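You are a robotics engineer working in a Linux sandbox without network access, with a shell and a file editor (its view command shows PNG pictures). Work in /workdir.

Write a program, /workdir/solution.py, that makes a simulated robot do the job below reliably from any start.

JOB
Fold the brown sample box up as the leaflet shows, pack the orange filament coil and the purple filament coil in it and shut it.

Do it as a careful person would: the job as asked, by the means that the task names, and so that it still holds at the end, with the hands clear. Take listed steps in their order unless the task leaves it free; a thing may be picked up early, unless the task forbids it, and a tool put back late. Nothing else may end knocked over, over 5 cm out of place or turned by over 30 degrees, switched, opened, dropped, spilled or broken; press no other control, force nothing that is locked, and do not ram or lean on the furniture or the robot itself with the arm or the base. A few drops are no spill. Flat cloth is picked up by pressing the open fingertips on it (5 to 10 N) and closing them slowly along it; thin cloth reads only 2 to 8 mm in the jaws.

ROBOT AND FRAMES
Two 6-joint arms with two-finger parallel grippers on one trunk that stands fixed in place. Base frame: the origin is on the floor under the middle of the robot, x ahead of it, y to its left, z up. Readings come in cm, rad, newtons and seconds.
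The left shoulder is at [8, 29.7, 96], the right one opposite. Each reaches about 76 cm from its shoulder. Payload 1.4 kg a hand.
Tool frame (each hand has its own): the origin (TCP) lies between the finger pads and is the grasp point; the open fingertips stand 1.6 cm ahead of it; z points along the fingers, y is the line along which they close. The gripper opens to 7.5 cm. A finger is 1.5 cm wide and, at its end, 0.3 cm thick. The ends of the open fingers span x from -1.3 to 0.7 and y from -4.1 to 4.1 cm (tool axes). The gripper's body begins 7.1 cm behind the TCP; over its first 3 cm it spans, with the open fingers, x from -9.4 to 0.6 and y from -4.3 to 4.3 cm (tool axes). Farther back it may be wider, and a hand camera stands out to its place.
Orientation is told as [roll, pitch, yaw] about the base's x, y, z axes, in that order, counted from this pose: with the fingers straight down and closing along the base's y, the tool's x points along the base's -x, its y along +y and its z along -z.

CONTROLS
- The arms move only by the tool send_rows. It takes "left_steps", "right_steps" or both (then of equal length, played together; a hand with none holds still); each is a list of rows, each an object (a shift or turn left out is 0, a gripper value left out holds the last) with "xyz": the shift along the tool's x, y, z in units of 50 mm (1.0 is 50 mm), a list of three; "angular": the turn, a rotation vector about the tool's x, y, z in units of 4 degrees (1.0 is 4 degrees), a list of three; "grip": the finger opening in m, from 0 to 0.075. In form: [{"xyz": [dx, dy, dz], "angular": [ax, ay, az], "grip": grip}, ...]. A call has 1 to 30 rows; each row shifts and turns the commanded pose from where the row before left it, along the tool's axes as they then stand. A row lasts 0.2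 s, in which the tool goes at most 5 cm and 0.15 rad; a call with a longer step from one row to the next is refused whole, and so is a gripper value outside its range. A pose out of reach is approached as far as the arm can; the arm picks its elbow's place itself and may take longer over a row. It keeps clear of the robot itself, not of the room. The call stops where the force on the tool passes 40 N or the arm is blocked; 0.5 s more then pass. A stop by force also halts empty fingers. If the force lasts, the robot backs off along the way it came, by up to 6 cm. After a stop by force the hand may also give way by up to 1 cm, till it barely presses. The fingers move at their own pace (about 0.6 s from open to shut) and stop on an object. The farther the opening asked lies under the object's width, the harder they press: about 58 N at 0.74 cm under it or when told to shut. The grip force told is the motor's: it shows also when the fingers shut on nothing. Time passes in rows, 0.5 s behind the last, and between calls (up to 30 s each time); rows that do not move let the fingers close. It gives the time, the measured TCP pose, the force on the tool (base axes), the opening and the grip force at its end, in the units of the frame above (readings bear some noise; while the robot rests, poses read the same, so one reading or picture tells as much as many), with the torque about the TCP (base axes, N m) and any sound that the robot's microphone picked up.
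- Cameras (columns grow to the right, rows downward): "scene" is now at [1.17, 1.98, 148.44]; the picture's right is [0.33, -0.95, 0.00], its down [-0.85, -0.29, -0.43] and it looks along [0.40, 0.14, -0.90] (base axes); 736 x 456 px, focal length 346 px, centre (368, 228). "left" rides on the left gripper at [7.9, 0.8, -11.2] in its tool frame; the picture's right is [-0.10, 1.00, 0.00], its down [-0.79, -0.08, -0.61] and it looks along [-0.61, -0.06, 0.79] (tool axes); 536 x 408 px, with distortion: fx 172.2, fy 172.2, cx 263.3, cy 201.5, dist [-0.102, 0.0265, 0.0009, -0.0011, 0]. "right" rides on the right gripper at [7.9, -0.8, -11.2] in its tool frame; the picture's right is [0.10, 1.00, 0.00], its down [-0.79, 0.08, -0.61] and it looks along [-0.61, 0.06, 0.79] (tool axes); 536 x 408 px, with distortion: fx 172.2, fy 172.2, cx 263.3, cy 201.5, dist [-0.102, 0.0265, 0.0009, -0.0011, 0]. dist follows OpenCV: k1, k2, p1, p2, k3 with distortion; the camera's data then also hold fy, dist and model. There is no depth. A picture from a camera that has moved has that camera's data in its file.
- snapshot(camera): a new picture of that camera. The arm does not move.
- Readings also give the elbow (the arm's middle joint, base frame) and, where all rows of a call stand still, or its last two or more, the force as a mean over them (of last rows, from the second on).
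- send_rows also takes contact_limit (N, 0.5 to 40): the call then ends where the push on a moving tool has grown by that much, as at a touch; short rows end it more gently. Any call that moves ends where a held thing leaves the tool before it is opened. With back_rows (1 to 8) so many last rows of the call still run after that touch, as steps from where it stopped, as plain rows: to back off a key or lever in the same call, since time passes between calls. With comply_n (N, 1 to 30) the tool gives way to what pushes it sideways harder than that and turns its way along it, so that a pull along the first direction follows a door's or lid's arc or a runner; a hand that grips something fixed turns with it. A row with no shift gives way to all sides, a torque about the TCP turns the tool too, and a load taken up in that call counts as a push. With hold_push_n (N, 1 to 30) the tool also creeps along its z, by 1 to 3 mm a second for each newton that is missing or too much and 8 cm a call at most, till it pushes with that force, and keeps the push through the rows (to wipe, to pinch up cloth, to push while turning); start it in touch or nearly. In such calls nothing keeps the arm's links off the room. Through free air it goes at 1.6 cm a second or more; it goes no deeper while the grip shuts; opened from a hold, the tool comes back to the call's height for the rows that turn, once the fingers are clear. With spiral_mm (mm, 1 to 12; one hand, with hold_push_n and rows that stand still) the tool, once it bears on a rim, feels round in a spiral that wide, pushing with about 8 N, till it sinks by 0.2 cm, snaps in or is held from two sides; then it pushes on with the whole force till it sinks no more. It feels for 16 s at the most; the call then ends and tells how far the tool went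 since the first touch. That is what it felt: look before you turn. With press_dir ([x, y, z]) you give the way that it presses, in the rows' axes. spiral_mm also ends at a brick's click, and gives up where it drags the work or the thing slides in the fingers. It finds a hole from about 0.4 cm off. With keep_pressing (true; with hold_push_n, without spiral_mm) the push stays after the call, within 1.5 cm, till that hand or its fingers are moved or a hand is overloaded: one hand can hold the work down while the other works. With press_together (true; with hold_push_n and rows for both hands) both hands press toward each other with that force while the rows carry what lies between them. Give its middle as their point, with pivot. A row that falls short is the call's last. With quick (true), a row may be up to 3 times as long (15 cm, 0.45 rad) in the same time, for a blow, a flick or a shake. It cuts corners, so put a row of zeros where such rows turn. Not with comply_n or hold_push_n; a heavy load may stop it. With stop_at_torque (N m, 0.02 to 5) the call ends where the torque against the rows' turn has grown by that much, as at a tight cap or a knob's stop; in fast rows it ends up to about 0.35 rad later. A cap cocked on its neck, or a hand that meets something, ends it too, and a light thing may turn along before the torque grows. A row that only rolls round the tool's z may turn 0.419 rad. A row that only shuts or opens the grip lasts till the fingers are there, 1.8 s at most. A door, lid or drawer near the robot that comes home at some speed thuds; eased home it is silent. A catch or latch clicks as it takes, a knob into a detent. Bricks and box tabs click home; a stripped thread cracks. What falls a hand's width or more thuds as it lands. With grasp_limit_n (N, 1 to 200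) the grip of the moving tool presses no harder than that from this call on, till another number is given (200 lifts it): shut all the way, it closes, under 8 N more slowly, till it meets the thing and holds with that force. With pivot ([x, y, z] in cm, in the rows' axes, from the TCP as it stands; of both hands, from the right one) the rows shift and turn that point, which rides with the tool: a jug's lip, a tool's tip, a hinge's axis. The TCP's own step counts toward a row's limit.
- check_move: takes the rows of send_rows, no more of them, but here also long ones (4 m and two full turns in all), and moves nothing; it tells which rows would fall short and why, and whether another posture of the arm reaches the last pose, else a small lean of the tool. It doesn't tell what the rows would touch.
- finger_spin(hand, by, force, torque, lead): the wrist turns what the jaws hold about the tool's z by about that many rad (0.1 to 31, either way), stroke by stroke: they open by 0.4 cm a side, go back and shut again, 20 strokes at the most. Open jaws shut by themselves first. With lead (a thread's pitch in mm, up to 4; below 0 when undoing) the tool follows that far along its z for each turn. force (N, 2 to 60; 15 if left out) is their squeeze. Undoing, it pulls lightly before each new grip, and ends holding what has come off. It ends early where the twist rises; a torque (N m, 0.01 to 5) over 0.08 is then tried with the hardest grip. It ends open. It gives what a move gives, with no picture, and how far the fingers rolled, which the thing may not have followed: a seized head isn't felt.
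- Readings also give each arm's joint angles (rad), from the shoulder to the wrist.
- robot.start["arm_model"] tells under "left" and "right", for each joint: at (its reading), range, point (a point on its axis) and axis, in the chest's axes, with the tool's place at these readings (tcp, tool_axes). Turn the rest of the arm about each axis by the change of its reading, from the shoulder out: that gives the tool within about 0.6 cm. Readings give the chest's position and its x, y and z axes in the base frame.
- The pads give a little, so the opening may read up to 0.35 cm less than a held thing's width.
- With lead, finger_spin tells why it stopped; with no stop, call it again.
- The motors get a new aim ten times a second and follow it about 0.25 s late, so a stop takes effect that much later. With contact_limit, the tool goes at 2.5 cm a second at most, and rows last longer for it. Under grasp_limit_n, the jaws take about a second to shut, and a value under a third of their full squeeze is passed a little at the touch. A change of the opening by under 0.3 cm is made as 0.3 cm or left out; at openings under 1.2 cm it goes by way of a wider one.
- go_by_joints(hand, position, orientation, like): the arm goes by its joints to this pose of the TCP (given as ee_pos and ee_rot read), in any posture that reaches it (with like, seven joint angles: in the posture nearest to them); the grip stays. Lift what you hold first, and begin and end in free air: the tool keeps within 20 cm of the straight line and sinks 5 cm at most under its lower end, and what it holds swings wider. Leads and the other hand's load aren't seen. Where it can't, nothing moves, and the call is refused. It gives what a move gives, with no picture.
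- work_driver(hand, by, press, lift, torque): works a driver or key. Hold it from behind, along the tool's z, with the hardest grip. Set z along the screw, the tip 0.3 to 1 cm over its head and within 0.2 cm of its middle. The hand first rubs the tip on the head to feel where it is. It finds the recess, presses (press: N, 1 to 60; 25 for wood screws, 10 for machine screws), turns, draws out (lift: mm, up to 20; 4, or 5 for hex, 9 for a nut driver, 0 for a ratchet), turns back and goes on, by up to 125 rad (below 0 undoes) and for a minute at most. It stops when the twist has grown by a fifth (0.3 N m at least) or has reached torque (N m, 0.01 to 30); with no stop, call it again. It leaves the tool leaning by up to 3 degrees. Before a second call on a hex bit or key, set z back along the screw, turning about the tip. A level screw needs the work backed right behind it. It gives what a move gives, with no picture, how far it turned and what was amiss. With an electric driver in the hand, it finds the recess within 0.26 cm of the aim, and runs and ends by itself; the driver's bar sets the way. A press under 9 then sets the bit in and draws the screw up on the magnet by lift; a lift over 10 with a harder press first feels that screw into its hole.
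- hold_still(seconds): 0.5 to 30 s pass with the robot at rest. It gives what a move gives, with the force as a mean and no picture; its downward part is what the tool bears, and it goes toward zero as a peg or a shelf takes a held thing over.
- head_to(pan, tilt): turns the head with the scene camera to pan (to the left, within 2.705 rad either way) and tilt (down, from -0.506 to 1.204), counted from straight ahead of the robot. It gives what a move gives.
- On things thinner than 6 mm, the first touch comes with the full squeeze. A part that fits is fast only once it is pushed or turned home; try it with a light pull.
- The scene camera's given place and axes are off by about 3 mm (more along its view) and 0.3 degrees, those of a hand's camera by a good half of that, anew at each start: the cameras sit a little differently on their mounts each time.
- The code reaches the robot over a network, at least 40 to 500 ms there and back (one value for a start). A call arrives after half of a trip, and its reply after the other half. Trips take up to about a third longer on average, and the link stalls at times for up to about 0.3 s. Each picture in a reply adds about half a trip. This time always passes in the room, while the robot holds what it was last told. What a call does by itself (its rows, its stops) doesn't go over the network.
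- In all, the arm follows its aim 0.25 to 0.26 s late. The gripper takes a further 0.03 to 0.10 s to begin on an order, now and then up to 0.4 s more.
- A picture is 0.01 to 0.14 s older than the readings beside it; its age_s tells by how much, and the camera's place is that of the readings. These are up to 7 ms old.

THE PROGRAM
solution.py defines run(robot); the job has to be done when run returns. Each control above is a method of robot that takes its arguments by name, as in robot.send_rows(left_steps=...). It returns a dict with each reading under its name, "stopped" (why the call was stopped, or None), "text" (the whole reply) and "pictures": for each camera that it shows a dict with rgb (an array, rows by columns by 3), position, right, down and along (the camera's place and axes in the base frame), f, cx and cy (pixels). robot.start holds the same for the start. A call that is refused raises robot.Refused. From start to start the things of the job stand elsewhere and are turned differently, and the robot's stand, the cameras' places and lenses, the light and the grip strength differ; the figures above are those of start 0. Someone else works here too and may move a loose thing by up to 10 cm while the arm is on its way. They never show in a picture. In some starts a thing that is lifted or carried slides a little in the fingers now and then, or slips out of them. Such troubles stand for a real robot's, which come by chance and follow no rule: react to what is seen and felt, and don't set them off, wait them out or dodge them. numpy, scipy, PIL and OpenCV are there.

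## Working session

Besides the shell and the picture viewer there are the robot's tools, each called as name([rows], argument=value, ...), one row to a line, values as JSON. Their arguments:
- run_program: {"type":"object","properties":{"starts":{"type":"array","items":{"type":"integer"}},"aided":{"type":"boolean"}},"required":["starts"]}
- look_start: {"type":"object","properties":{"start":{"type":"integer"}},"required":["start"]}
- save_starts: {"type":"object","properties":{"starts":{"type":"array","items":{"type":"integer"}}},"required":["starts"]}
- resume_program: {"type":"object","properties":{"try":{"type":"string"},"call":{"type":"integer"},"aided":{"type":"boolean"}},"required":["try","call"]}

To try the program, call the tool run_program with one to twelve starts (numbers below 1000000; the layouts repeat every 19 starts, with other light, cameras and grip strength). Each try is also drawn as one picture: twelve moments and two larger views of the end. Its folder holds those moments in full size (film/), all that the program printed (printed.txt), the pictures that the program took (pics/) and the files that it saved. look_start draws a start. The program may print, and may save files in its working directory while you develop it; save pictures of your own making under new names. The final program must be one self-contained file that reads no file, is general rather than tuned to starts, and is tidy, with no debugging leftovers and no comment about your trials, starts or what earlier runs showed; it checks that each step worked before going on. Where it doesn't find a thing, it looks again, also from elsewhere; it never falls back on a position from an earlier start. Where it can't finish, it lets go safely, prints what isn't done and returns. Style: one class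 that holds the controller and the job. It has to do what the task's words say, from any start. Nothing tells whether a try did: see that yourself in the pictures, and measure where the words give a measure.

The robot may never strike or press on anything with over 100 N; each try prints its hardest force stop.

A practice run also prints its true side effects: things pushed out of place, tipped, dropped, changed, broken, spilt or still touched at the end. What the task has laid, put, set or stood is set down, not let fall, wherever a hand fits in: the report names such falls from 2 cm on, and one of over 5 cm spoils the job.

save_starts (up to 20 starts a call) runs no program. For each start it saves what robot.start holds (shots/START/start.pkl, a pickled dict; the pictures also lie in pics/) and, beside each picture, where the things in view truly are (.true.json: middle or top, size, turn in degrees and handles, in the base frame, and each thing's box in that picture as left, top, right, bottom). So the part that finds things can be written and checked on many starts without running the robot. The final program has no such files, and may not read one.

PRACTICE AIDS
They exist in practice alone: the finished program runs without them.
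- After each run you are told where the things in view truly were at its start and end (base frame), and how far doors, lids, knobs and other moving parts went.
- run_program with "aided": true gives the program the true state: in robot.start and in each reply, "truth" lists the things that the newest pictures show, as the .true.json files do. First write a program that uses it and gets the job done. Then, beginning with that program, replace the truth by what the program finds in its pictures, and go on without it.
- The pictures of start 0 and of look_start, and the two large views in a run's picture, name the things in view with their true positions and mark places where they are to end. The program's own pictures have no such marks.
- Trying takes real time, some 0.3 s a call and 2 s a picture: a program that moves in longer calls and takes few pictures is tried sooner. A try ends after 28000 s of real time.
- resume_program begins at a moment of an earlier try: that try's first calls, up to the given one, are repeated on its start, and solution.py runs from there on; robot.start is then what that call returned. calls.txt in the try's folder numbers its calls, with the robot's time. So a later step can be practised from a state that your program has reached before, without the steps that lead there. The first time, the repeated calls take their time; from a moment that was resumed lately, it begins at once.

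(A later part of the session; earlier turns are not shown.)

```bash
cd /workdir && ls && wc -l src/*.py exp.py && cat exp.py
```

```text
__pycache__
an.py
build.sh
c_job_033.py
c_job_034.py
c_job_046.py
cal.pkl
cal.py
cal2.pkl
cal2.py
cal3.py
exp.py
exp_026.py
exp_029.py
exp_033.py
exp_038.py
exp_039.py
exp_044.py
exp_046.py
f2.py
f3.py
f4.py
f5.py
feas.py
fr.py
geo.py
kin.py
lag.py
lay.py
ld.py
lib0.py
lib1.py
lk.sh
mont.py
outl.py
pics
runs
shots
solution.py
src
start0
tab.py
tr.py
tr.sh
trk.py
v
vis0.py
  311 src/a_head.py
  312 src/b_ctrl.py
  392 src/c_job.py
  109 src/dev.py
   94 exp.py
 1218 total
EDGE={0:21,2:30,5:30,8:30,10:30,17:30,9:25,13:35,14:35,15:35}
def calib(d):
    for k in range(2):
        d.swing(left=d.at((-3,12+3*k,10-4*k),lean(-10-40*k,-30,15+20*k),0)); d.see('left')
def clicked(s): return any('click' in str(e['reply'].get('heard','')) for e in s.log)
def strad(s,outer,inner,U=0,push=(0,0),grip=None,step=0.5,pitch=-10):
    span=np.subtract(inner,outer); gap=np.hypot(*span)
    R=lean(0,90,np.degrees(np.arctan2(span[1],span[0])))@about([0,1,0],pitch)
    return s.at((U,*outer),R,gap if grip is None else grip,-gap/2,(0,*push),step)._replace(aside=0.0)
def inner_point(front,top,total,r=4.0):
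    return np.array([-8.15,.15])+polar(5.81,180-front)+polar(.68,180-front-top)+polar(r,180-front-total)+polar(.15,270-front-total)
def fold_in(s,U):
    f0,i0=s.fold('front'),s.fold('inner')
    span=polar(5.8,58)
    def up(front,off=0.0,force=0,step=0.6):
        p=inner_point(front,0,i0+4)+[-off,0]
        p[1]=max(p[1],6.2)
        return strad(s,p-span,p,U,(force,0),step=step)
    p=up(f0,3); s.swing(right=p._replace(position=p.position+[0,0,6]))
    s.move(right=[up(f0,3,step=2),up(f0,0,step=1)]+[up(a,0,2,99) for a in steps(f0,88,4)])
    path=[]
    for T,t,wo,down in ((55,8,4.5,0),(70,10,4.4,2),(90,10,4.2,4),(110,12,3.8,6),(125,17,3.5,11),(140,25,3.2,15),(160,45,2.9,14),(176,58,2.6,10)):
        s.move(right=[strad(s,(-8.3,wo),inner_point(90,t,T),U,(2*(T<100),-down),step=0.4)],sliding=True)
def pinch(s,U,w,N,push,tilt=0,n=3,step=.3):
    gap=1+4*np.sin(np.radians(abs(tilt)))
    o=np.array([-7.32,w])-polar(gap,-tilt)
    p=strad(s,o,(-7.32,w),U,push,0,step)
    s.move(right=[p]*n,sliding=True,grasp_limit_n=N)
def V1(s,U):
    s.p('V1'); pinch(s,U,2.6,8,(0,-4),5); pinch(s,U,1.5,8,(0,-16),5); pinch(s,U,0.6,8,(0,-19),5)
def V4(s,U):
    s.p('V4')
    for w,out,down in ((4,3,0),(3,8,8),(2,9,12),(0.8,9,14)):
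        s.move(right=[strad(s,(-8.9,w),(-7.32,w),U,(-out,-down),step=.3)],sliding=True,grasp_limit_n=200)
def V2(s,U):
    s.p('V2'); pinch(s,U,1.2,8,(0,-5))
    s.move(left=[s.on_floor('left',1,2.5,CARD),s.on_floor('left',1,4,10)])
    R=lean(45,-45,48)
    def top(h,press=0,step=None): return s.at((-4.6,-8.4,5.7+h),R,0,0,(0,0,-press),step)
    s.swing(left=s.at((-7,-4,10),R,0))
    s.move(left=[top(2.5),top(0.3,step=.7)])
    for f in (8,14,19): s.move(left=[top(0,f)],sliding=True)
    s.move(left=[top(0),top(3),s.at((-7,-2,11),R,0)],sliding=True)
def V7(s,U):
    s.p('V7')
    s.move(right=[strad(s,(-8.3,3),(-6.3,3),U,step=1)],sliding=True,grasp_limit_n=200)
    s.move(right=[strad(s,(-8.3,4),(-5.4,5.0),U,step=.6),strad(s,(-8.3,4.2),(-6.4,6.1),U,step=.6)],sliding=True)
    s.move(right=[strad(s,(-8.3,3.9),(-6.5,5.7),U,(0,-12),step=.6)],sliding=True)
    R=lean(0,-90,40)@about([0,1,0],-15)
    def low(v,w,push=(0,0),step=None): return s.at((-4,v,w),R,0,0,(0,*push),step)
    s.move(left=[s.on_floor('left',1,2.5,CARD),s.on_floor('left',1,2.5,3),low(-1,4)])
    s.move(left=[low(-4.5,3.6,step=.8),low(-6,2.6,(-3,-2),.5)],sliding=True)
    s.move(left=[low(-7,2.2,(-7,-4),.4)],right=[strad(s,(-8.3,3.9),(-6.5,5.7),U,(4,-17),step=.6)],sliding=True)
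    s.move(left=[low(-7.1,1.2,(-10,-8),.4)],sliding=True)
    s.move(left=[low(-3,2.5),low(0,10)],sliding=True)
def experiment(d):
    s=d
    X=max(38,EDGE.get(START%19,0)+8.5)
    d.use_truth=True
    d.take_truth(); d.swing(right=d.above(28,-35,20,lean(0),0)); calib(d)
    d.swing(left=d.at((0,16,14),lean(0),0))
    for k in range(2):
        d.swing(right=d.at((-3,-22-3*k,14-3*k),lean(30+30*k,60,30+10*k),7.5)); d.see('right')
    for k in range(3):
        if abs(d.state[2])<3 and np.hypot(d.state[0]-X,d.state[1]-16)<1.5: break
        d.drag_box(np.array([X,16,0]),HANDS); d.take_truth()
    d.swing(right=d.above(32,-25,14,lean(0),0))
    d.raise_panel('inner',26)
    if d.fold('inner')<29: d.pry('inner',17)
    for side in (-1,1):
        d.raise_panel(('side',side),62)
        for k in range(2):
            if d.fold(('side',side))<77: d.lay_side(side)
    d.p('SIDES',d.n)
    d.swing(left=d.at((3,12,11),lean(0,-90,12),0)); d.hold_floor('right',-1,4)
    for side in (1,-1): d.fold_ear('left',('ear',side,1),163)
    d.leave_floor('right',-1,4); d.look()
    d.shift_box((X,9,0))
    d.hold_floor('left',1,4); d.swing(right=d.at((3,-13,11),lean(0,90,20),0)); d.look('right')
    for side in (1,-1): d.fold_ear('right',('ear',side,-1),152)
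    d.swing(right=d.on_inner(0,d.fold('inner')-90,10,4.5)); d.look('right')
    d.p('EARS',d.n)
    d.lift_front()
    d.expect('front',27,6); d.expect('inner',d.fold('inner'),5); d.look('right')
    d.p('LIFTED',d.n)
    U,order={31:(3.5,(V2,V7)),16:(0,(V1,V4,V7)),12:(3.5,(V7,V2)),18:(0,(V4,V1,V2))}[START]
    fold_in(d,U)
    pinch(d,U,2.6,30,(0,-8))
    d.p('PINCHED',d.n)
    for V in order:
        if clicked(d): break
        try: V(d,U)
        except Halted: d.p('halted')
    d.p('CLICKED',clicked(d))
```

```bash
cd /workdir && cat src/a_head.py
```

```text
"""Fold a flat mailer box, pack two filament coils in it and shut it.

Lengths are in cm. The box frame has its origin on the table under the middle of the box's floor:
u runs towards the far side wall, v towards the lid, w up. Side -1 is near the robot, side +1 far.
"""
import re
from collections import namedtuple
from contextlib import suppress
from types import SimpleNamespace

import cv2
import numpy as np
from scipy.spatial.transform import Rotation

TABLE = 74.0
CARD = 0.3
TIP = 1.6  # the fingertips stand this far ahead of the TCP
HANDS = ("left", "right")
DOWN = np.diag([-1.0, 1.0, -1.0])
JOINTS = [0, 1, 3, 4, 5, 6]
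FINGERS = np.array([(x, side * (0.3 + 0.28 * back), -back)  # corners of the shut fingers' end, from their tips
                    for back in (0, 1.3) for x in (0.7, -0.8 - 0.6 * back) for side in (-1, 1)])


def unit(vector):
    vector = np.asarray(vector, float)
    return vector / np.maximum(np.linalg.norm(vector, axis=-1, keepdims=True), 1e-9)


def turn(rotvec):
    """The rotation matrix of a rotation vector."""
    return cv2.Rodrigues(np.asarray(rotvec, float))[0]


def rotvec(matrix):
    return Rotation.from_matrix(matrix).as_rotvec()


def about(axis, degrees):
    return turn(unit(axis) * np.radians(degrees))


def yawed(degrees):
    return about([0, 0, 1], degrees)


def polar(radius, degrees):
    return radius * np.array([np.cos(np.radians(degrees)), np.sin(np.radians(degrees))])


def steps(start, end, most):
    """Evenly spaced values after start up to end, at most so far apart."""
    return np.linspace(start, end, int(abs(end - start) / most) + 2)[1:]


def nearest_rotation(matrix):
    left, _, right = np.linalg.svd(np.asarray(matrix, float))
    return left @ right


def box_panels():
    """name: (parent, a point on the crease, the crease's axis, outline), all on the flat blank."""
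    def mirrored(half):
        return half + [(-u, v) for u, v in reversed(half)]

    panels = {
        "floor": (None, (0, 0), (1, 0), mirrored([(7.65, -8.15), (7.65, 8.15)])),
        "front": ("floor", (0, -8.15), (-1, 0), mirrored([(7.65, -13.96), (7.65, -8.15)])),
        "top": ("front", (0, -13.96), (-1, 0), mirrored([(7.35, -14.64), (7.35, -13.96)])),
        "inner": ("top", (0, -14.64), (-1, 0), mirrored([(7.15, -20.25), (7.3, -14.64)])),
        "back": ("floor", (0, 8.15), (1, 0), mirrored([(7.65, 8.15), (7.65, 13.97)])),
        "lid": ("back", (0, 13.97), (1, 0), mirrored([(7.2, 13.97), (7.2, 29.29)])),
        "flap": ("lid", (0, 29.29), (1, 0), mirrored([(6.75, 29.29), (5.6, 34.3)])),
    }
    side = [(7.65, -7.82), (13.45, -7.82), (13.45, 7.82), (7.65, 7.82)]
    ear = [(7.95, 7.82), (13.25, 7.82), (13.25, 12.1), (12.2, 13.72), (7.95, 13.72)]
    wing = [(7.2, 14.55), (8.2, 14.7), (9.3, 15.4), (10.9, 17.4), (12.2, 19.9), (12.2, 26.6), (7.2, 28.6)]
    for s in (-1, 1):
        panels["side", s] = ("floor", (7.65 * s, 0), (0, -s), [(s * u, v) for u, v in side])
        panels["wing", s] = ("lid", (7.2 * s, 0), (0, -s), [(s * u, v) for u, v in wing])
        for end in (-1, 1):
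            panels["ear", s, end] = (("side", s), (0, 7.82 * end), (end, 0), [(s * u, end * v) for u, v in ear])
    return panels


PANELS = box_panels()


def panel_frames(folds):
    """name: (rotation, shift) that carry a point of the flat blank's mid-plane into the box frame."""
    frames = {None: (np.eye(3), np.array([0, 0, CARD / 2]))}
    for name, (parent, point, axis, _) in PANELS.items():
        rotation, shift = frames[parent]
        fold = about([*axis, 0], folds.get(name, 0.0))
        point = np.array([*point, 0.0])
        frames[name] = (rotation @ fold, shift + rotation @ (point - fold @ point))
    return frames


def panel_sides(name):
    """The start, end and outward normal of each side of a panel's outline."""
    corners = np.array(PANELS[name][3], float)
    ends = np.roll(corners, -1, 0)
    normals = unit((ends - corners)[:, ::-1])  * [1, -1]
    normals *= np.sign(((corners - corners.mean(0)) * normals).sum(1))[:, None]
    return corners, ends, normals


def edge_samples(spacing):
    """Points along cut edges and creases: panel, point, direction, outward normal, is a crease."""
    def on_crease(name, point):
        _, origin, axis, outline = PANELS[name]
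        off = np.subtract(outline + [point], origin)
        across, along = off @ [axis[1], -axis[0]], off @ axis
        hinged = along[:-1][np.abs(across[:-1]) < 0.01]
        return name != "floor" and abs(across[-1]) < 0.01 and hinged.min() < along[-1] < hinged.max()

    found = []
    for index, name in enumerate(PANELS):
        children = [child for child in PANELS if PANELS[child][0] == name]
        for start, end, normal in zip(*panel_sides(name)):
            length = np.linalg.norm(end - start)
            count = int(length / spacing)
            for part in (np.arange(count) + 0.5) / max(count, 1):
                point = start + part * (end - start)
                if not any(on_crease(child, point) for child in children):
                    found.append((index, [*point, 0], [*unit(end - start), 0], [*normal, 0], on_crease(name, point)))
    return [np.array(column) for column in zip(*found)]


SIDES = {name: panel_sides(name) for name in PANELS}
SAMPLES = edge_samples(0.9)
NAMES = list(PANELS)
CARRIED = np.eye(len(NAMES), dtype=bool)  # [panel, crease]: folding that crease moves that panel
for _index, _name in enumerate(NAMES[1:], 1):
    CARRIED[_index] |= CARRIED[NAMES.index(PANELS[_name][0])]

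# The estimate: the box's x, y and yaw, the folds (degrees), and for each arm its errors
# (six joint zeros in rad, the base's shift, the camera's shift on its mount), then the head camera's shift and turn.
BOX = slice(0, 3)
FOLDS = slice(3, 3 + len(NAMES))
ERRORS = {"left": slice(FOLDS.stop, FOLDS.stop + 12), "right": slice(FOLDS.stop + 12, FOLDS.stop + 24)}
HEAD = slice(FOLDS.stop + 24, FOLDS.stop + 30)
SIZE = HEAD.stop
JOINT_FRICTION = np.array([0.006, 0.020, 0.016, 0.032, 0.016, 0.019])  # rad that a joint trails its command
JOINT_STIFFNESS = np.array([8000, 8000, 8000, 760, 760, 760])  # N cm per rad
MOST_LEAD = 13  # a command farther than this from the tool counts as a blocked arm
Waypoint = namedtuple("Waypoint", "position rotation grip push aside step")
Row = namedtuple("Row", "joints grip push aside miss")

# Where the left hand works on the panels that it raises from the table: a point on the crease, the bearing
# away from it, the panel's width, the tool's yaw, and how far the tool may roll there.
Crease = namedtuple("Crease", "place bearing width yaw roll")
CREASES = {"flap": Crease((0, 29.29), 90, 5.0, 0, 60), "inner": Crease((-2, -14.55), -90, 5.7, 0, 45),
           **{("side", s): Crease((7.65 * s, 3), 90 - 90 * s, 5.8, -90, 55) for s in (-1, 1)},
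           **{("wing", s): Crease((7.2 * s, 23), 90 - 90 * s, 5.0, -90, 60) for s in (-1, 1)}}


def camera_of(picture):
    axes = nearest_rotation(np.array([picture["right"], picture["down"], picture["along"]]).T)
    return SimpleNamespace(position=np.array(picture["position"], float), axes=axes, f=picture["f"],
                           centre=np.array([picture["cx"], picture["cy"]]), rgb=picture["rgb"],
                           dist=np.array(picture.get("dist", np.zeros(5)), float))


def project(camera, points):
    local = (points - camera.position) @ camera.axes
    depth = np.maximum(local[..., 2], 1e-3)
    x, y = local[..., 0] / depth, local[..., 1] / depth
    r2 = np.minimum(x * x + y * y, 20)
    k1, k2, p1, p2, k3 = camera.dist
    gain = 1 + r2 * (k1 + r2 * (k2 + r2 * k3))
    return camera.centre + camera.f * np.stack([x * gain + 2 * p1 * x * y + p2 * (r2 + 2 * x * x),
                                                y * gain + 2 * p2 * x * y + p1 * (r2 + 2 * y * y)], -1)


def colour_features(rgb):
    """Brightness, redness and greenness on a log scale, so that the light's strength drops out."""
    log = np.log(cv2.GaussianBlur(rgb.astype(np.float32), (0, 0), 0.6) + 12)
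    red, green, blue = cv2.split(log)
    return cv2.merge([(red + green + blue) / 3, 2 * (red - blue), 3 * green - 1.5 * (red + blue)])


def placed_panels(state):
    """Rotation and shift of every panel in the base frame."""
    frames = panel_frames(dict(zip(NAMES, state[FOLDS])))
    yaw = yawed(state[2])
    return (np.array([yaw @ frames[name][0] for name in NAMES]),
            np.array([yaw @ frames[name][1] + [state[0], state[1], TABLE] for name in NAMES]))


def edge_profiles(camera, features, state, reach, panels=None):
    """For each edge sample in view: how much the picture looks like that edge, reach pixels to either side."""
    rotations, shifts = placed_panels(state)
    chosen = slice(None) if panels is None else panels[SAMPLES[0]]
    panel, point, along, outward, crease = (column[chosen] for column in SAMPLES)
    point, along, outward = (np.einsum("nij,nj->ni", rotations[panel], v) for v in (point, along, outward))
    point += shifts[panel]
    view = unit(camera.position - point)
    distance = np.linalg.norm(camera.position - point, axis=1)
    seen = view @ camera.axes[:, 2] < -0.3
    for index, name in enumerate(NAMES):
        start, eye = (point - shifts[index]) @ rotations[index], (camera.position - shifts[index]) @ rotations[index]
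        part = start[:, 2] / (start[:, 2] - eye[2] + 1e-9)
        hit = start[:, :2] + part[:, None] * (eye[:2] - start[:, :2])
        corners, _, normals = SIDES[name]
        inside = ((hit[:, None] - corners) * normals).sum(2).max(1) < 0.3
        seen &= ~(inside & (np.abs(start[:, 2]) > 0.2) & (part > 0) & (part < 1) & (panel != index))
    face = rotations[panel][:, :, 2]
    rim = point + face * np.sign((face * view).sum(1))[:, None] * CARD / 2
    point = np.where((((outward * view).sum(1) > 0) & ~crease)[:, None], point, rim)
    pixel = project(camera, point)
    seen &= (pixel > 5).all(1) & (pixel < np.array(features.shape[1::-1]) - 5).all(1)
    if seen.sum() < 3:
        return None
    panel, point, along, outward, crease, rim, pixel, distance = (
        v[seen] for v in (panel, point, along, outward, crease, rim, pixel, distance))
    tangent = unit(project(camera, point + 0.1 * along) - pixel)
    normal = tangent[:, ::-1] * [1, -1]
    normal *= np.sign(((project(camera, point + 0.1 * outward) - pixel) * normal).sum(1) + 1e-9)[:, None]
    thickness = np.abs(((project(camera, rim) - pixel) * normal).sum(1))
    scale = np.clip(0.13 * camera.f / distance, 0.75, 2.0)
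    offsets = np.arange(-reach, reach + 0.01, 0.5)
    smear = (np.linspace(-2.4, 2.4, 5) * scale[:, None])[:, None, :, None] * tangent[:, None, None]

    def colours(aside):
        grid = pixel[:, None, None] + (offsets + aside[:, None])[:, :, None, None] * normal[:, None, None] + smear
        taken = cv2.remap(features, grid.reshape(len(pixel), -1, 2).astype(np.float32), None, cv2.INTER_LINEAR,
                          borderMode=cv2.BORDER_REPLICATE)
        return taken.reshape(len(pixel), len(offsets), 5, 3).mean(2)

    inner, middle, outer = (colours(k * (thickness + 1.5 * scale)) for k in (-1, 0, 1))
    before, after = colours(-3 * scale)[..., 0], colours(3 * scale)[..., 0]
    cut = np.linalg.norm(inner - outer, axis=2) + 2 * np.maximum(np.minimum(inner, outer) - middle, 0)[..., 0]
    groove = 2.5 * np.maximum((before + after) / 2 - middle[..., 0] - np.abs(before - after) / 4, 0)
    flat = crease & (np.abs(state[FOLDS])[panel] < 20)
    response = np.sqrt(np.where(flat[:, None], groove, cut)) * ((inner[..., 1] > 0.25) & (outer[..., 1] > 0.15))
    slope = np.stack([((project(camera, point + 0.01 * e) - pixel) * normal).sum(1) / 0.01 for e in np.eye(3)], 1)
    hinges = [(shifts[i] + rotations[i] @ [*PANELS[name][1], 0], rotations[i] @ [*PANELS[name][2], 0])
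              for i, name in enumerate(NAMES)]
    by_state = np.zeros((len(pixel), FOLDS.stop))
    by_state[:, :2] = slope[:, :2]
    by_state[:, 2] = np.radians(np.cross(point - [state[0], state[1], 0], slope)[:, 2])
    for index, (origin, axis) in enumerate(hinges[1:], 1):
        by_state[:, FOLDS.start + index] = np.radians(np.cross(point - origin, slope) @ axis) * CARRIED[panel, index]
    by_camera = -np.hstack([slope, np.cross(point - camera.position, slope)])
    return SimpleNamespace(panel=panel, pixel=pixel, normal=normal, offsets=offsets, response=response,
                           by_state=by_state, by_camera=by_camera)


def arm_of(start, hand):
    model, chest = start["arm_model"][hand], np.array(start["chest position"])
    return SimpleNamespace(at=np.array(model["at"])[JOINTS], limits=np.array(model["range"])[JOINTS],
                           points=np.array(model["point"])[JOINTS] + chest, axes=unit(np.array(model["axis"])[JOINTS]),
                           tcp=np.array(model["tcp"]) + chest, tool=nearest_rotation(np.array(model["tool_axes"]).T))


def forward(arm, joints):
    """The TCP, the tool's axes, and a point on and the direction of each joint's axis."""
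    rotation, shift, points, axes = np.eye(3), np.zeros(3), [], []
    for point, axis, angle in zip(arm.points, arm.axes, joints - arm.at):
        points.append(rotation @ point + shift)
        axes.append(rotation @ axis)
        rotation = rotation @ turn(axis * angle)
        shift = points[-1] - rotation @ point
    return rotation @ arm.tcp + shift, rotation @ arm.tool, np.array(points), np.array(axes)


def jacobian(point, points, axes):
    arms = point - points
    return np.vstack([(axes[:, [1, 2, 0]] * arms[:, [2, 0, 1]] - axes[:, [2, 0, 1]] * arms[:, [1, 2, 0]]).T, axes.T])


def inverse(arm, position, rotation, joints, low, high):
    """Joint angles between low and high for a pose, and by how much (cm) they miss it."""
    weights = np.array([1, 1, 1, 12, 12, 12])
    for _ in range(40):
        tcp, tool, points, axes = forward(arm, joints)
        error = np.r_[position - tcp, cv2.Rodrigues(rotation @ tool.T)[0][:, 0]] * weights
        if error @ error < 1e-4:
            break
        slope = jacobian(tcp, points, axes) * weights[:, None]
        step = np.linalg.solve(slope.T @ slope + 0.5 * np.eye(6), slope.T @ error)
        stuck = ((joints <= low) & (step < 0)) | ((joints >= high) & (step > 0))
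        if stuck.any():
            slope[:, stuck] = 0
            step = np.linalg.solve(slope.T @ slope + 0.5 * np.eye(6), slope.T @ error)
        if np.abs(step).max() < 2e-4:
            break
        joints = np.clip(joints + step * min(1, 0.4 / np.abs(step).max()), low, high)
    return joints, np.linalg.norm(error)


def sag(arm, joints):
    """How far the hand's weight bends the wrist joints beyond their readings."""
    _, tool, points, axes = forward(arm, joints)
    moment = np.cross(points[5] - points, [0, 0, -1.0]) + np.cross(2.2 * tool[:, 2], [0, 0, -1.0])
    return (moment * axes).sum(1) * [0, 0, 0, 0.0025, 0.0025, 0]


def lean(yaw, towards=0.0, tilt=0.0):
    """The upright tool turned by yaw (0: its camera on the -u side), its fingers then tilted towards a bearing."""
    return yawed(towards) @ about([0, -1, 0], tilt) @ yawed(yaw - towards) @ DOWN


class Halted(Exception):
    """A move ended before its last row."""


class Stuck(Exception):
    """The job cannot go on."""
```

```bash
cd /workdir && cat src/b_ctrl.py
```

```text
class BoxPacker:
    def __init__(self, robot):
        self.robot = robot
        self.now = robot.start
        self.arms = {hand: arm_of(robot.start, hand) for hand in HANDS}
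        self.state = np.zeros(SIZE)
        spread = np.zeros(SIZE)
        for hand in HANDS:
            spread[ERRORS[hand]] = [0.025, 0.025, 0.025, 0.05, 0.05, 0.05, 0.5, 0.5, 0.3, 0.12, 0.12, 0.12]
        spread[HEAD] = [0.25, 0.25, 0.35, 0.004, 0.004, 0.004]
        self.cov = np.diag(spread ** 2)
        self.sent = {hand: self.read_pose(hand) for hand in HANDS}
        self.aim = {hand: self.joints(hand) for hand in HANDS}
        self.lead = {hand: np.zeros(6) for hand in HANDS}
        self.grip = {hand: 7.5 for hand in HANDS}
        self.push = {hand: np.zeros(3) for hand in HANDS}
        self.bias = {hand: np.zeros(6) for hand in HANDS}
        self.unsure = {hand: True for hand in HANDS}

    # ---- arms ----

    def joints(self, hand):
        return np.array(self.now[hand + "_joint angles"])[JOINTS]

    def read_pose(self, hand):
        return (np.array(self.now[hand + "_ee_pos"], float),
                Rotation.from_euler("xyz", self.now[hand + "_ee_rot"]).as_matrix() @ DOWN)

    def true_chain(self, hand, joints, state=None):
        """forward() for these readings, with the arm's estimated errors."""
        errors = (self.state if state is None else state)[ERRORS[hand]]
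        tcp, tool, points, axes = forward(self.arms[hand], joints + errors[:6] + sag(self.arms[hand], joints))
        return tcp + errors[6:9], tool, points + errors[6:9], axes

    def pose(self, hand):
        return self.true_chain(hand, self.joints(hand))[:2]

    def aimed(self, hand):
        return self.true_chain(hand, self.aim[hand])[:2]

    def solve(self, hand, position, rotation, joints=None):
        """The readings at which the tool truly has this pose, and by how much it is missed."""
        arm, errors = self.arms[hand], self.state[ERRORS[hand]]
        joints = self.aim[hand] if joints is None else joints
        offset = errors[:6] + sag(arm, joints)
        low, high = arm.limits[:, 0] + 0.05, arm.limits[:, 1] - 0.05
        low[2] = 0.42
        joints, miss = inverse(arm, position - errors[6:9], rotation, joints + offset, low + offset, high + offset)
        return joints - offset, miss

    def plan(self, hand, waypoints, usual):
        """The rows along straight lines through the waypoints."""
        (position, rotation), joints = self.aimed(hand), self.aim[hand]
        grip, push, rows = self.grip[hand], self.push[hand], []
        for goal in waypoints:
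            twist = rotvec(goal.rotation @ rotation.T)
            goal_grip = grip if goal.grip is None else goal.grip
            step = goal.step or usual
            count = int(max(1, np.ceil(max(np.linalg.norm(goal.position - position) / step,
                                           np.linalg.norm(twist) / min(0.11, 0.07 * step),
                                           np.linalg.norm(goal.push - push) / 4, abs(goal_grip - grip) / 2.0))))
            count = 1 if step > 50 else count
            for part in np.arange(1, count + 1) / count:
                joints, miss = self.solve(hand, position + part * (goal.position - position),
                                          turn(part * twist) @ rotation, joints)
                rows.append(Row(joints, grip + part * (goal_grip - grip), push + part * (goal.push - push), goal.aside, miss))
            position, rotation, grip, push = goal.position, goal.rotation, goal_grip, goal.push
        return rows

    def command(self, hand, row):
        """The pose to command for a row: the soft joints are led by their friction and by the wanted push."""
        arm = self.arms[hand]
        tcp, tool, points, axes = forward(arm, row.joints)
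        slope = jacobian(tcp + tool @ [0, row.aside, TIP], points, axes)[:3]
        bias = row.push @ slope / JOINT_STIFFNESS
        bias *= MOST_LEAD / max(np.linalg.norm(slope @ bias), MOST_LEAD)
        self.lead[hand] = np.clip(self.lead[hand] + (row.joints + bias - self.aim[hand] - self.bias[hand]) / 0.008, -1, 1)
        self.aim[hand], self.bias[hand], self.grip[hand], self.push[hand] = row.joints, bias, row.grip, row.push
        joints = np.clip(row.joints + bias + self.lead[hand] * JOINT_FRICTION, *(arm.limits + [0.01, -0.01]).T)
        return forward(arm, joints)[:2]

    def subdivided(self, targets):
        """The commanded poses and grips, with more put between those that are too far apart for one row."""
        poses, dense = dict(self.sent), []
        for target in targets:
            moves = {hand: (position - poses[hand][0], rotvec(poses[hand][1].T @ rotation))
                     for hand, (position, rotation, _) in target.items()}
            count = int(max(max(np.linalg.norm(shift) / 4.9, np.linalg.norm(twist) / 0.147)
                            for shift, twist in moves.values())) + 1
            dense += [{hand: (poses[hand][0] + part * shift, poses[hand][1] @ turn(part * twist), target[hand][2])
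                       for hand, (shift, twist) in moves.items()} for part in np.arange(1, count + 1) / count]
            poses.update(dense[-1])
        return dense

    def send(self, targets, **options):
        """One call of send_rows."""
        rows = {hand + "_steps": [] for hand in targets[0]}
        for target in targets:
            for hand, (position, rotation, grip) in target.items():
                before, axes = self.sent[hand]
                rows[hand + "_steps"].append({"xyz": ((position - before) @ axes / 5).tolist(),
                                              "angular": (np.degrees(rotvec(axes.T @ rotation)) / 4).tolist(),
                                              "grip": float(np.clip(grip / 100, 0, 0.075))})
                self.sent[hand] = (position, rotation)
        self.now = self.robot.send_rows(**rows, **options)

    def play(self, plans, sliding=False, **options):
        """Send the planned rows; with sliding, card is meant to slide in the jaws, and that halts nothing."""
        targets = [{hand: (*self.command(hand, rows[min(index, len(rows) - 1)]), self.grip[hand])
                    for hand, rows in plans.items()} for index in range(max(map(len, plans.values())))]
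        while targets:
            targets = self.subdivided(targets)
            batch, targets = targets[:30], targets[30:]
            meant = {hand: (*self.sent[hand], self.grip[hand]) for hand in HANDS}
            self.send(batch, **options)
            stopped, short = self.now["stopped"], re.search(r"as far as the arm can: rows? (\d+)", self.now["text"])
            if stopped:
                self.sent = {hand: self.read_pose(hand) for hand in HANDS}
                self.unsure = {hand: True for hand in HANDS}
            elif short:
                self.sent.update({hand: batch[int(short[1]) - 1][hand][:2] for hand in plans})
                self.unsure.update({hand: True for hand in plans})
            if stopped and sliding and "left the tool" in stopped:
                row = int(re.search(r"stopped in row (\d+)", self.now["text"])[1])
                pressing = {hand: meant[hand] for hand in HANDS if self.push[hand].any()}
                targets = [{**pressing, **target} for target in batch[min(row, len(batch) - 1):] + targets]
            elif stopped or short:
                for hand in HANDS if stopped else plans:
                    self.aim[hand] = self.joints(hand)
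                    self.lead[hand], self.bias[hand], self.push[hand] = np.zeros(6), np.zeros(6), np.zeros(3)
                    self.grip[hand] = min(self.now[hand + "_finger_gap"], 7.5) if hand in plans else self.grip[hand]
                raise Halted(stopped or "out of reach")

    def anchor(self, hand):
        """In free air: command the present pose anew, so that the commanded pose is known again."""
        position, rotation = self.read_pose(hand)
        self.now = self.robot.go_by_joints(hand=hand, position=position.tolist(), orientation=self.now[hand + "_ee_rot"],
                                           like=self.now[hand + "_joint angles"])
        self.sent[hand], self.aim[hand], self.unsure[hand] = (position, rotation), self.joints(hand), False
        self.lead[hand], self.bias[hand], self.push[hand] = np.zeros(6), np.zeros(6), np.zeros(3)

    def move(self, step=2.5, left=None, right=None, **options):
        self.play({hand: self.plan(hand, points, step) for hand, points in zip(HANDS, (left, right)) if points}, **options)

    def swing(self, **goals):
        """Go through free air by the joints."""
        plans, ends = {}, {}
        for hand, goal in goals.items():
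            if self.unsure[hand]:
                self.anchor(hand)
            ends[hand] = self.solve(hand, goal.position, goal.rotation)
        count = int(max(np.abs(joints - self.aim[hand]).max() for hand, (joints, _) in ends.items()) / 0.08) + 2
        for hand, (joints, miss) in ends.items():
            grip = self.grip[hand] if goals[hand].grip is None else goals[hand].grip
            plans[hand] = [Row(self.aim[hand] + part * (joints - self.aim[hand]), grip, np.zeros(3), 0.0, miss)
                           for part in np.arange(1, count + 1) / count]
        self.play(plans)

    def back_off(self, hand, grip):
        """After a halt: open so wide and go up into free air."""
        for _ in range(3):
            position, rotation = self.aimed(hand)
            rise = np.array([0, 0, max(TABLE + 12 - position[2], 1.5)])
            with suppress(Halted):
                self.move(**{hand: [Waypoint(position + part * rise, rotation, grip, np.zeros(3), 0.0, 1.5)
                                    for part in (0.05, 0.1, 1)]})
                break
        self.anchor(hand)

    # ---- the box frame ----

    def point(self, u, v, w):
        return yawed(self.state[2]) @ [u, v, w] + [self.state[0], self.state[1], TABLE]

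    def local(self, point):
        return (point - self.point(0, 0, 0)) @ yawed(self.state[2])

    def at(self, tip, rotation, grip=None, aside=0.0, push=(0, 0, 0), step=None):
        """The waypoint that puts the fingertips (or a point aside of them along the tool's y) at a place on the box."""
        rotation = yawed(self.state[2]) @ rotation
        return Waypoint(self.point(*tip) - rotation @ [0, aside, TIP], rotation, grip, yawed(self.state[2]) @ push,
                        aside, step)

    @staticmethod
    def above(x, y, height, rotation, grip=None, step=None):
        """The waypoint that puts the fingertips so high over a place on the table."""
        return Waypoint([x, y, TABLE + height] - rotation[:, 2] * TIP, rotation, grip, np.zeros(3), 0.0, step)

    def tip(self, hand, aside=0.0):
        position, rotation = self.pose(hand)
        return self.local(position + rotation @ [0, aside, TIP])

    def fold(self, name):
        return self.state[FOLDS.start + NAMES.index(name)]

    def expect(self, name, angle, spread):
        index = FOLDS.start + NAMES.index(name)
        self.cov[index, :] = self.cov[:, index] = 0
        self.state[index], self.cov[index, index] = angle, spread ** 2

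    def loosen(self, shift, yaw):
        self.cov[BOX, BOX] += np.diag([shift, shift, yaw]) ** 2

    # ---- seeing ----

    def picture(self, name):
        return camera_of(self.robot.snapshot(camera=name)["pictures"][name])

    def corrected(self, name, camera, state):
        """The camera where it truly is by this state, and how its shift and turn depend on the state.

        Six more entries behind the state hold what the arm's errors do not explain in this one picture."""
        slope = np.hstack([np.zeros((6, SIZE)), np.eye(6)])
        position, axes = camera.position, camera.axes
        if name in HANDS:
            read_tcp, read_tool = forward(self.arms[name], self.joints(name))[:2]
            tcp, tool, points, joint_axes = self.true_chain(name, self.joints(name), state)
            position = tcp + tool @ ((position - read_tcp) @ read_tool + state[ERRORS[name]][9:])
            axes = tool @ read_tool.T @ axes
            slope[:, ERRORS[name]] = np.hstack([jacobian(position, points, joint_axes),
                                                np.vstack([np.hstack([np.eye(3), tool]), np.zeros((3, 6))])])
        else:
            position, axes = position + state[HEAD][:3], turn(state[HEAD][3:]) @ axes
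            slope[:, HEAD] = np.eye(6)
        moved = {"position": position + state[SIZE:SIZE + 3], "axes": turn(state[SIZE + 3:]) @ axes}
        return SimpleNamespace(**{**vars(camera), **moved}), slope

    def track(self, name, camera, slack=1):
        """Fit the box's edges to a picture and update the estimate; gives the share of edges that were found."""
        features = colour_features(camera.rgb)
        prior = np.r_[self.state, np.zeros(6)]
        cov = np.diag(np.r_[np.zeros(SIZE), np.repeat([0.12 * slack, 0.006 * slack] if name in HANDS else [0.02, 0.0003], 3) ** 2] + 1e-8)
        cov[:SIZE, :SIZE] += self.cov
        information = np.linalg.inv(cov)
        state = prior.copy()
        spreads = np.sqrt(np.diag(cov)[FOLDS])

        def look(reach, panels=None):
            view, slope = self.corrected(name, camera, state)
            edges = edge_profiles(view, features, state, reach, panels)
            if edges is not None:
                edges.slope = edges.by_camera @ slope
                edges.slope[:, :FOLDS.stop] += edges.by_state
            return edges

        sure = ~(CARRIED & (spreads > 4)).any(1)
        edges = look(1, sure)
        if edges is not None:
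            rigid = cov.copy()
            rigid[FOLDS, :] = rigid[:, FOLDS] = 0
            doubt = np.sqrt(np.percentile(np.einsum("ni,ij,nj->n", edges.slope, rigid, edges.slope), 75))
            if doubt > 2:
                state += self.best_guess(look(min(int(3 * doubt) + 3, 45), sure), rigid)
        for index in np.flatnonzero(spreads > 4):
            sure = ~(CARRIED & (spreads > 4) & (np.arange(len(NAMES)) > index)).any(1)
            angles = state[FOLDS.start + index] + np.arange(-9 * spreads[index], 4.01 * spreads[index], 2.5)
            scores = []
            for angle in angles[angles > -4]:
                state[FOLDS.start + index] = angle
                edges = look(2, CARRIED[:, index] & sure)
                found = 0 if edges is None else (np.minimum(edges.response.max(1), 0.7) - 0.3)[edges.response.any(1)].sum()
                scores.append(found - min(0.15 * ((angle - prior[FOLDS.start + index]) / spreads[index]) ** 2, 1.2))
            state[FOLDS.start + index] = angles[angles > -4][np.argmax(scores)]
        for reach in (8, 5, 4, 3, 3):
            edges = look(reach)
            if edges is None:
                return 0.0
            response = np.maximum(edges.response - 0.12 - (reach > 5) * np.median(edges.response, 1, keepdims=True), 0)
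            step = np.zeros(len(state))
            for width in reach / np.array([2, 2, 3]):
                expected = edges.slope @ step
                peak = (response * np.exp(-(edges.offsets - expected[:, None]) ** 2 / (2 * max(width, 1.5) ** 2))).argmax(1)
                near = response ** 4 * (np.abs(edges.offsets - edges.offsets[peak][:, None]) < 1.6)
                offset = near @ edges.offsets / (near.sum(1) + 1e-12)
                weight = np.minimum(response[np.arange(len(peak)), peak] / 0.2, 1)
                weight = weight / (1 + ((offset - expected) / max(width / 2, 0.7)) ** 2)
                total = edges.slope.T @ (edges.slope * weight[:, None]) / 4 + information
                step = np.linalg.solve(total, edges.slope.T @ (weight * offset) / 4 - information @ (state - prior))
            state += step
        counted = edges.response.any(1)
        self.found = dict(zip(NAMES, np.bincount(edges.panel, weight > 0.4, len(NAMES))))
        self.fit = (self.corrected(name, camera, state)[0], state, edges, offset, weight)
        share = (weight > 0.4).sum() / (counted.sum() + 20)
        if share > 0.4:
            self.state, self.cov = state[:SIZE], np.linalg.inv(total)[:SIZE, :SIZE]
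        return share

    @staticmethod
    def best_guess(edges, cov):
        """The step within a wide uncertainty that lays most edges on something like them."""
        random = np.random.default_rng(0)
        values, vectors = np.linalg.eigh(cov)
        root = vectors * np.sqrt(np.maximum(values, 0))
        _, strengths, directions = np.linalg.svd(edges.slope @ root, full_matrices=False)
        basis = root @ directions[:6].T
        slope = edges.slope @ basis
        strengths = np.maximum(strengths[:basis.shape[1]] / np.sqrt(len(slope)), 1e-3)
        response = np.maximum(np.minimum(edges.response, 0.7) - np.median(edges.response, 1, keepdims=True), 0)
        guesses = random.normal(size=(6000, basis.shape[1])) * 1.3
        for blur, keep in ((4, 150), (3, 60), (2, 20), (1, 5), (0.7, 1)):
            smooth = cv2.GaussianBlur(response, (0, 0), sigmaX=2 * blur, sigmaY=1e-3) * np.sqrt(blur + 1)
            index = np.rint((guesses @ slope.T - edges.offsets[0]) * 2).astype(int).clip(0, len(edges.offsets) - 1)
            score = smooth[np.arange(len(slope)), index].sum(1) - 0.3 * (guesses ** 2).sum(1)
            best = guesses[np.argsort(-score)[:keep]]
            guesses = np.repeat(best, 3000 // keep, 0)
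            guesses = np.vstack([best, guesses + random.normal(size=guesses.shape) * np.minimum(0.5 * blur / strengths, 0.5)])
        return basis @ best[0]

    def see(self, name):
        return self.track(name, self.picture(name))
```

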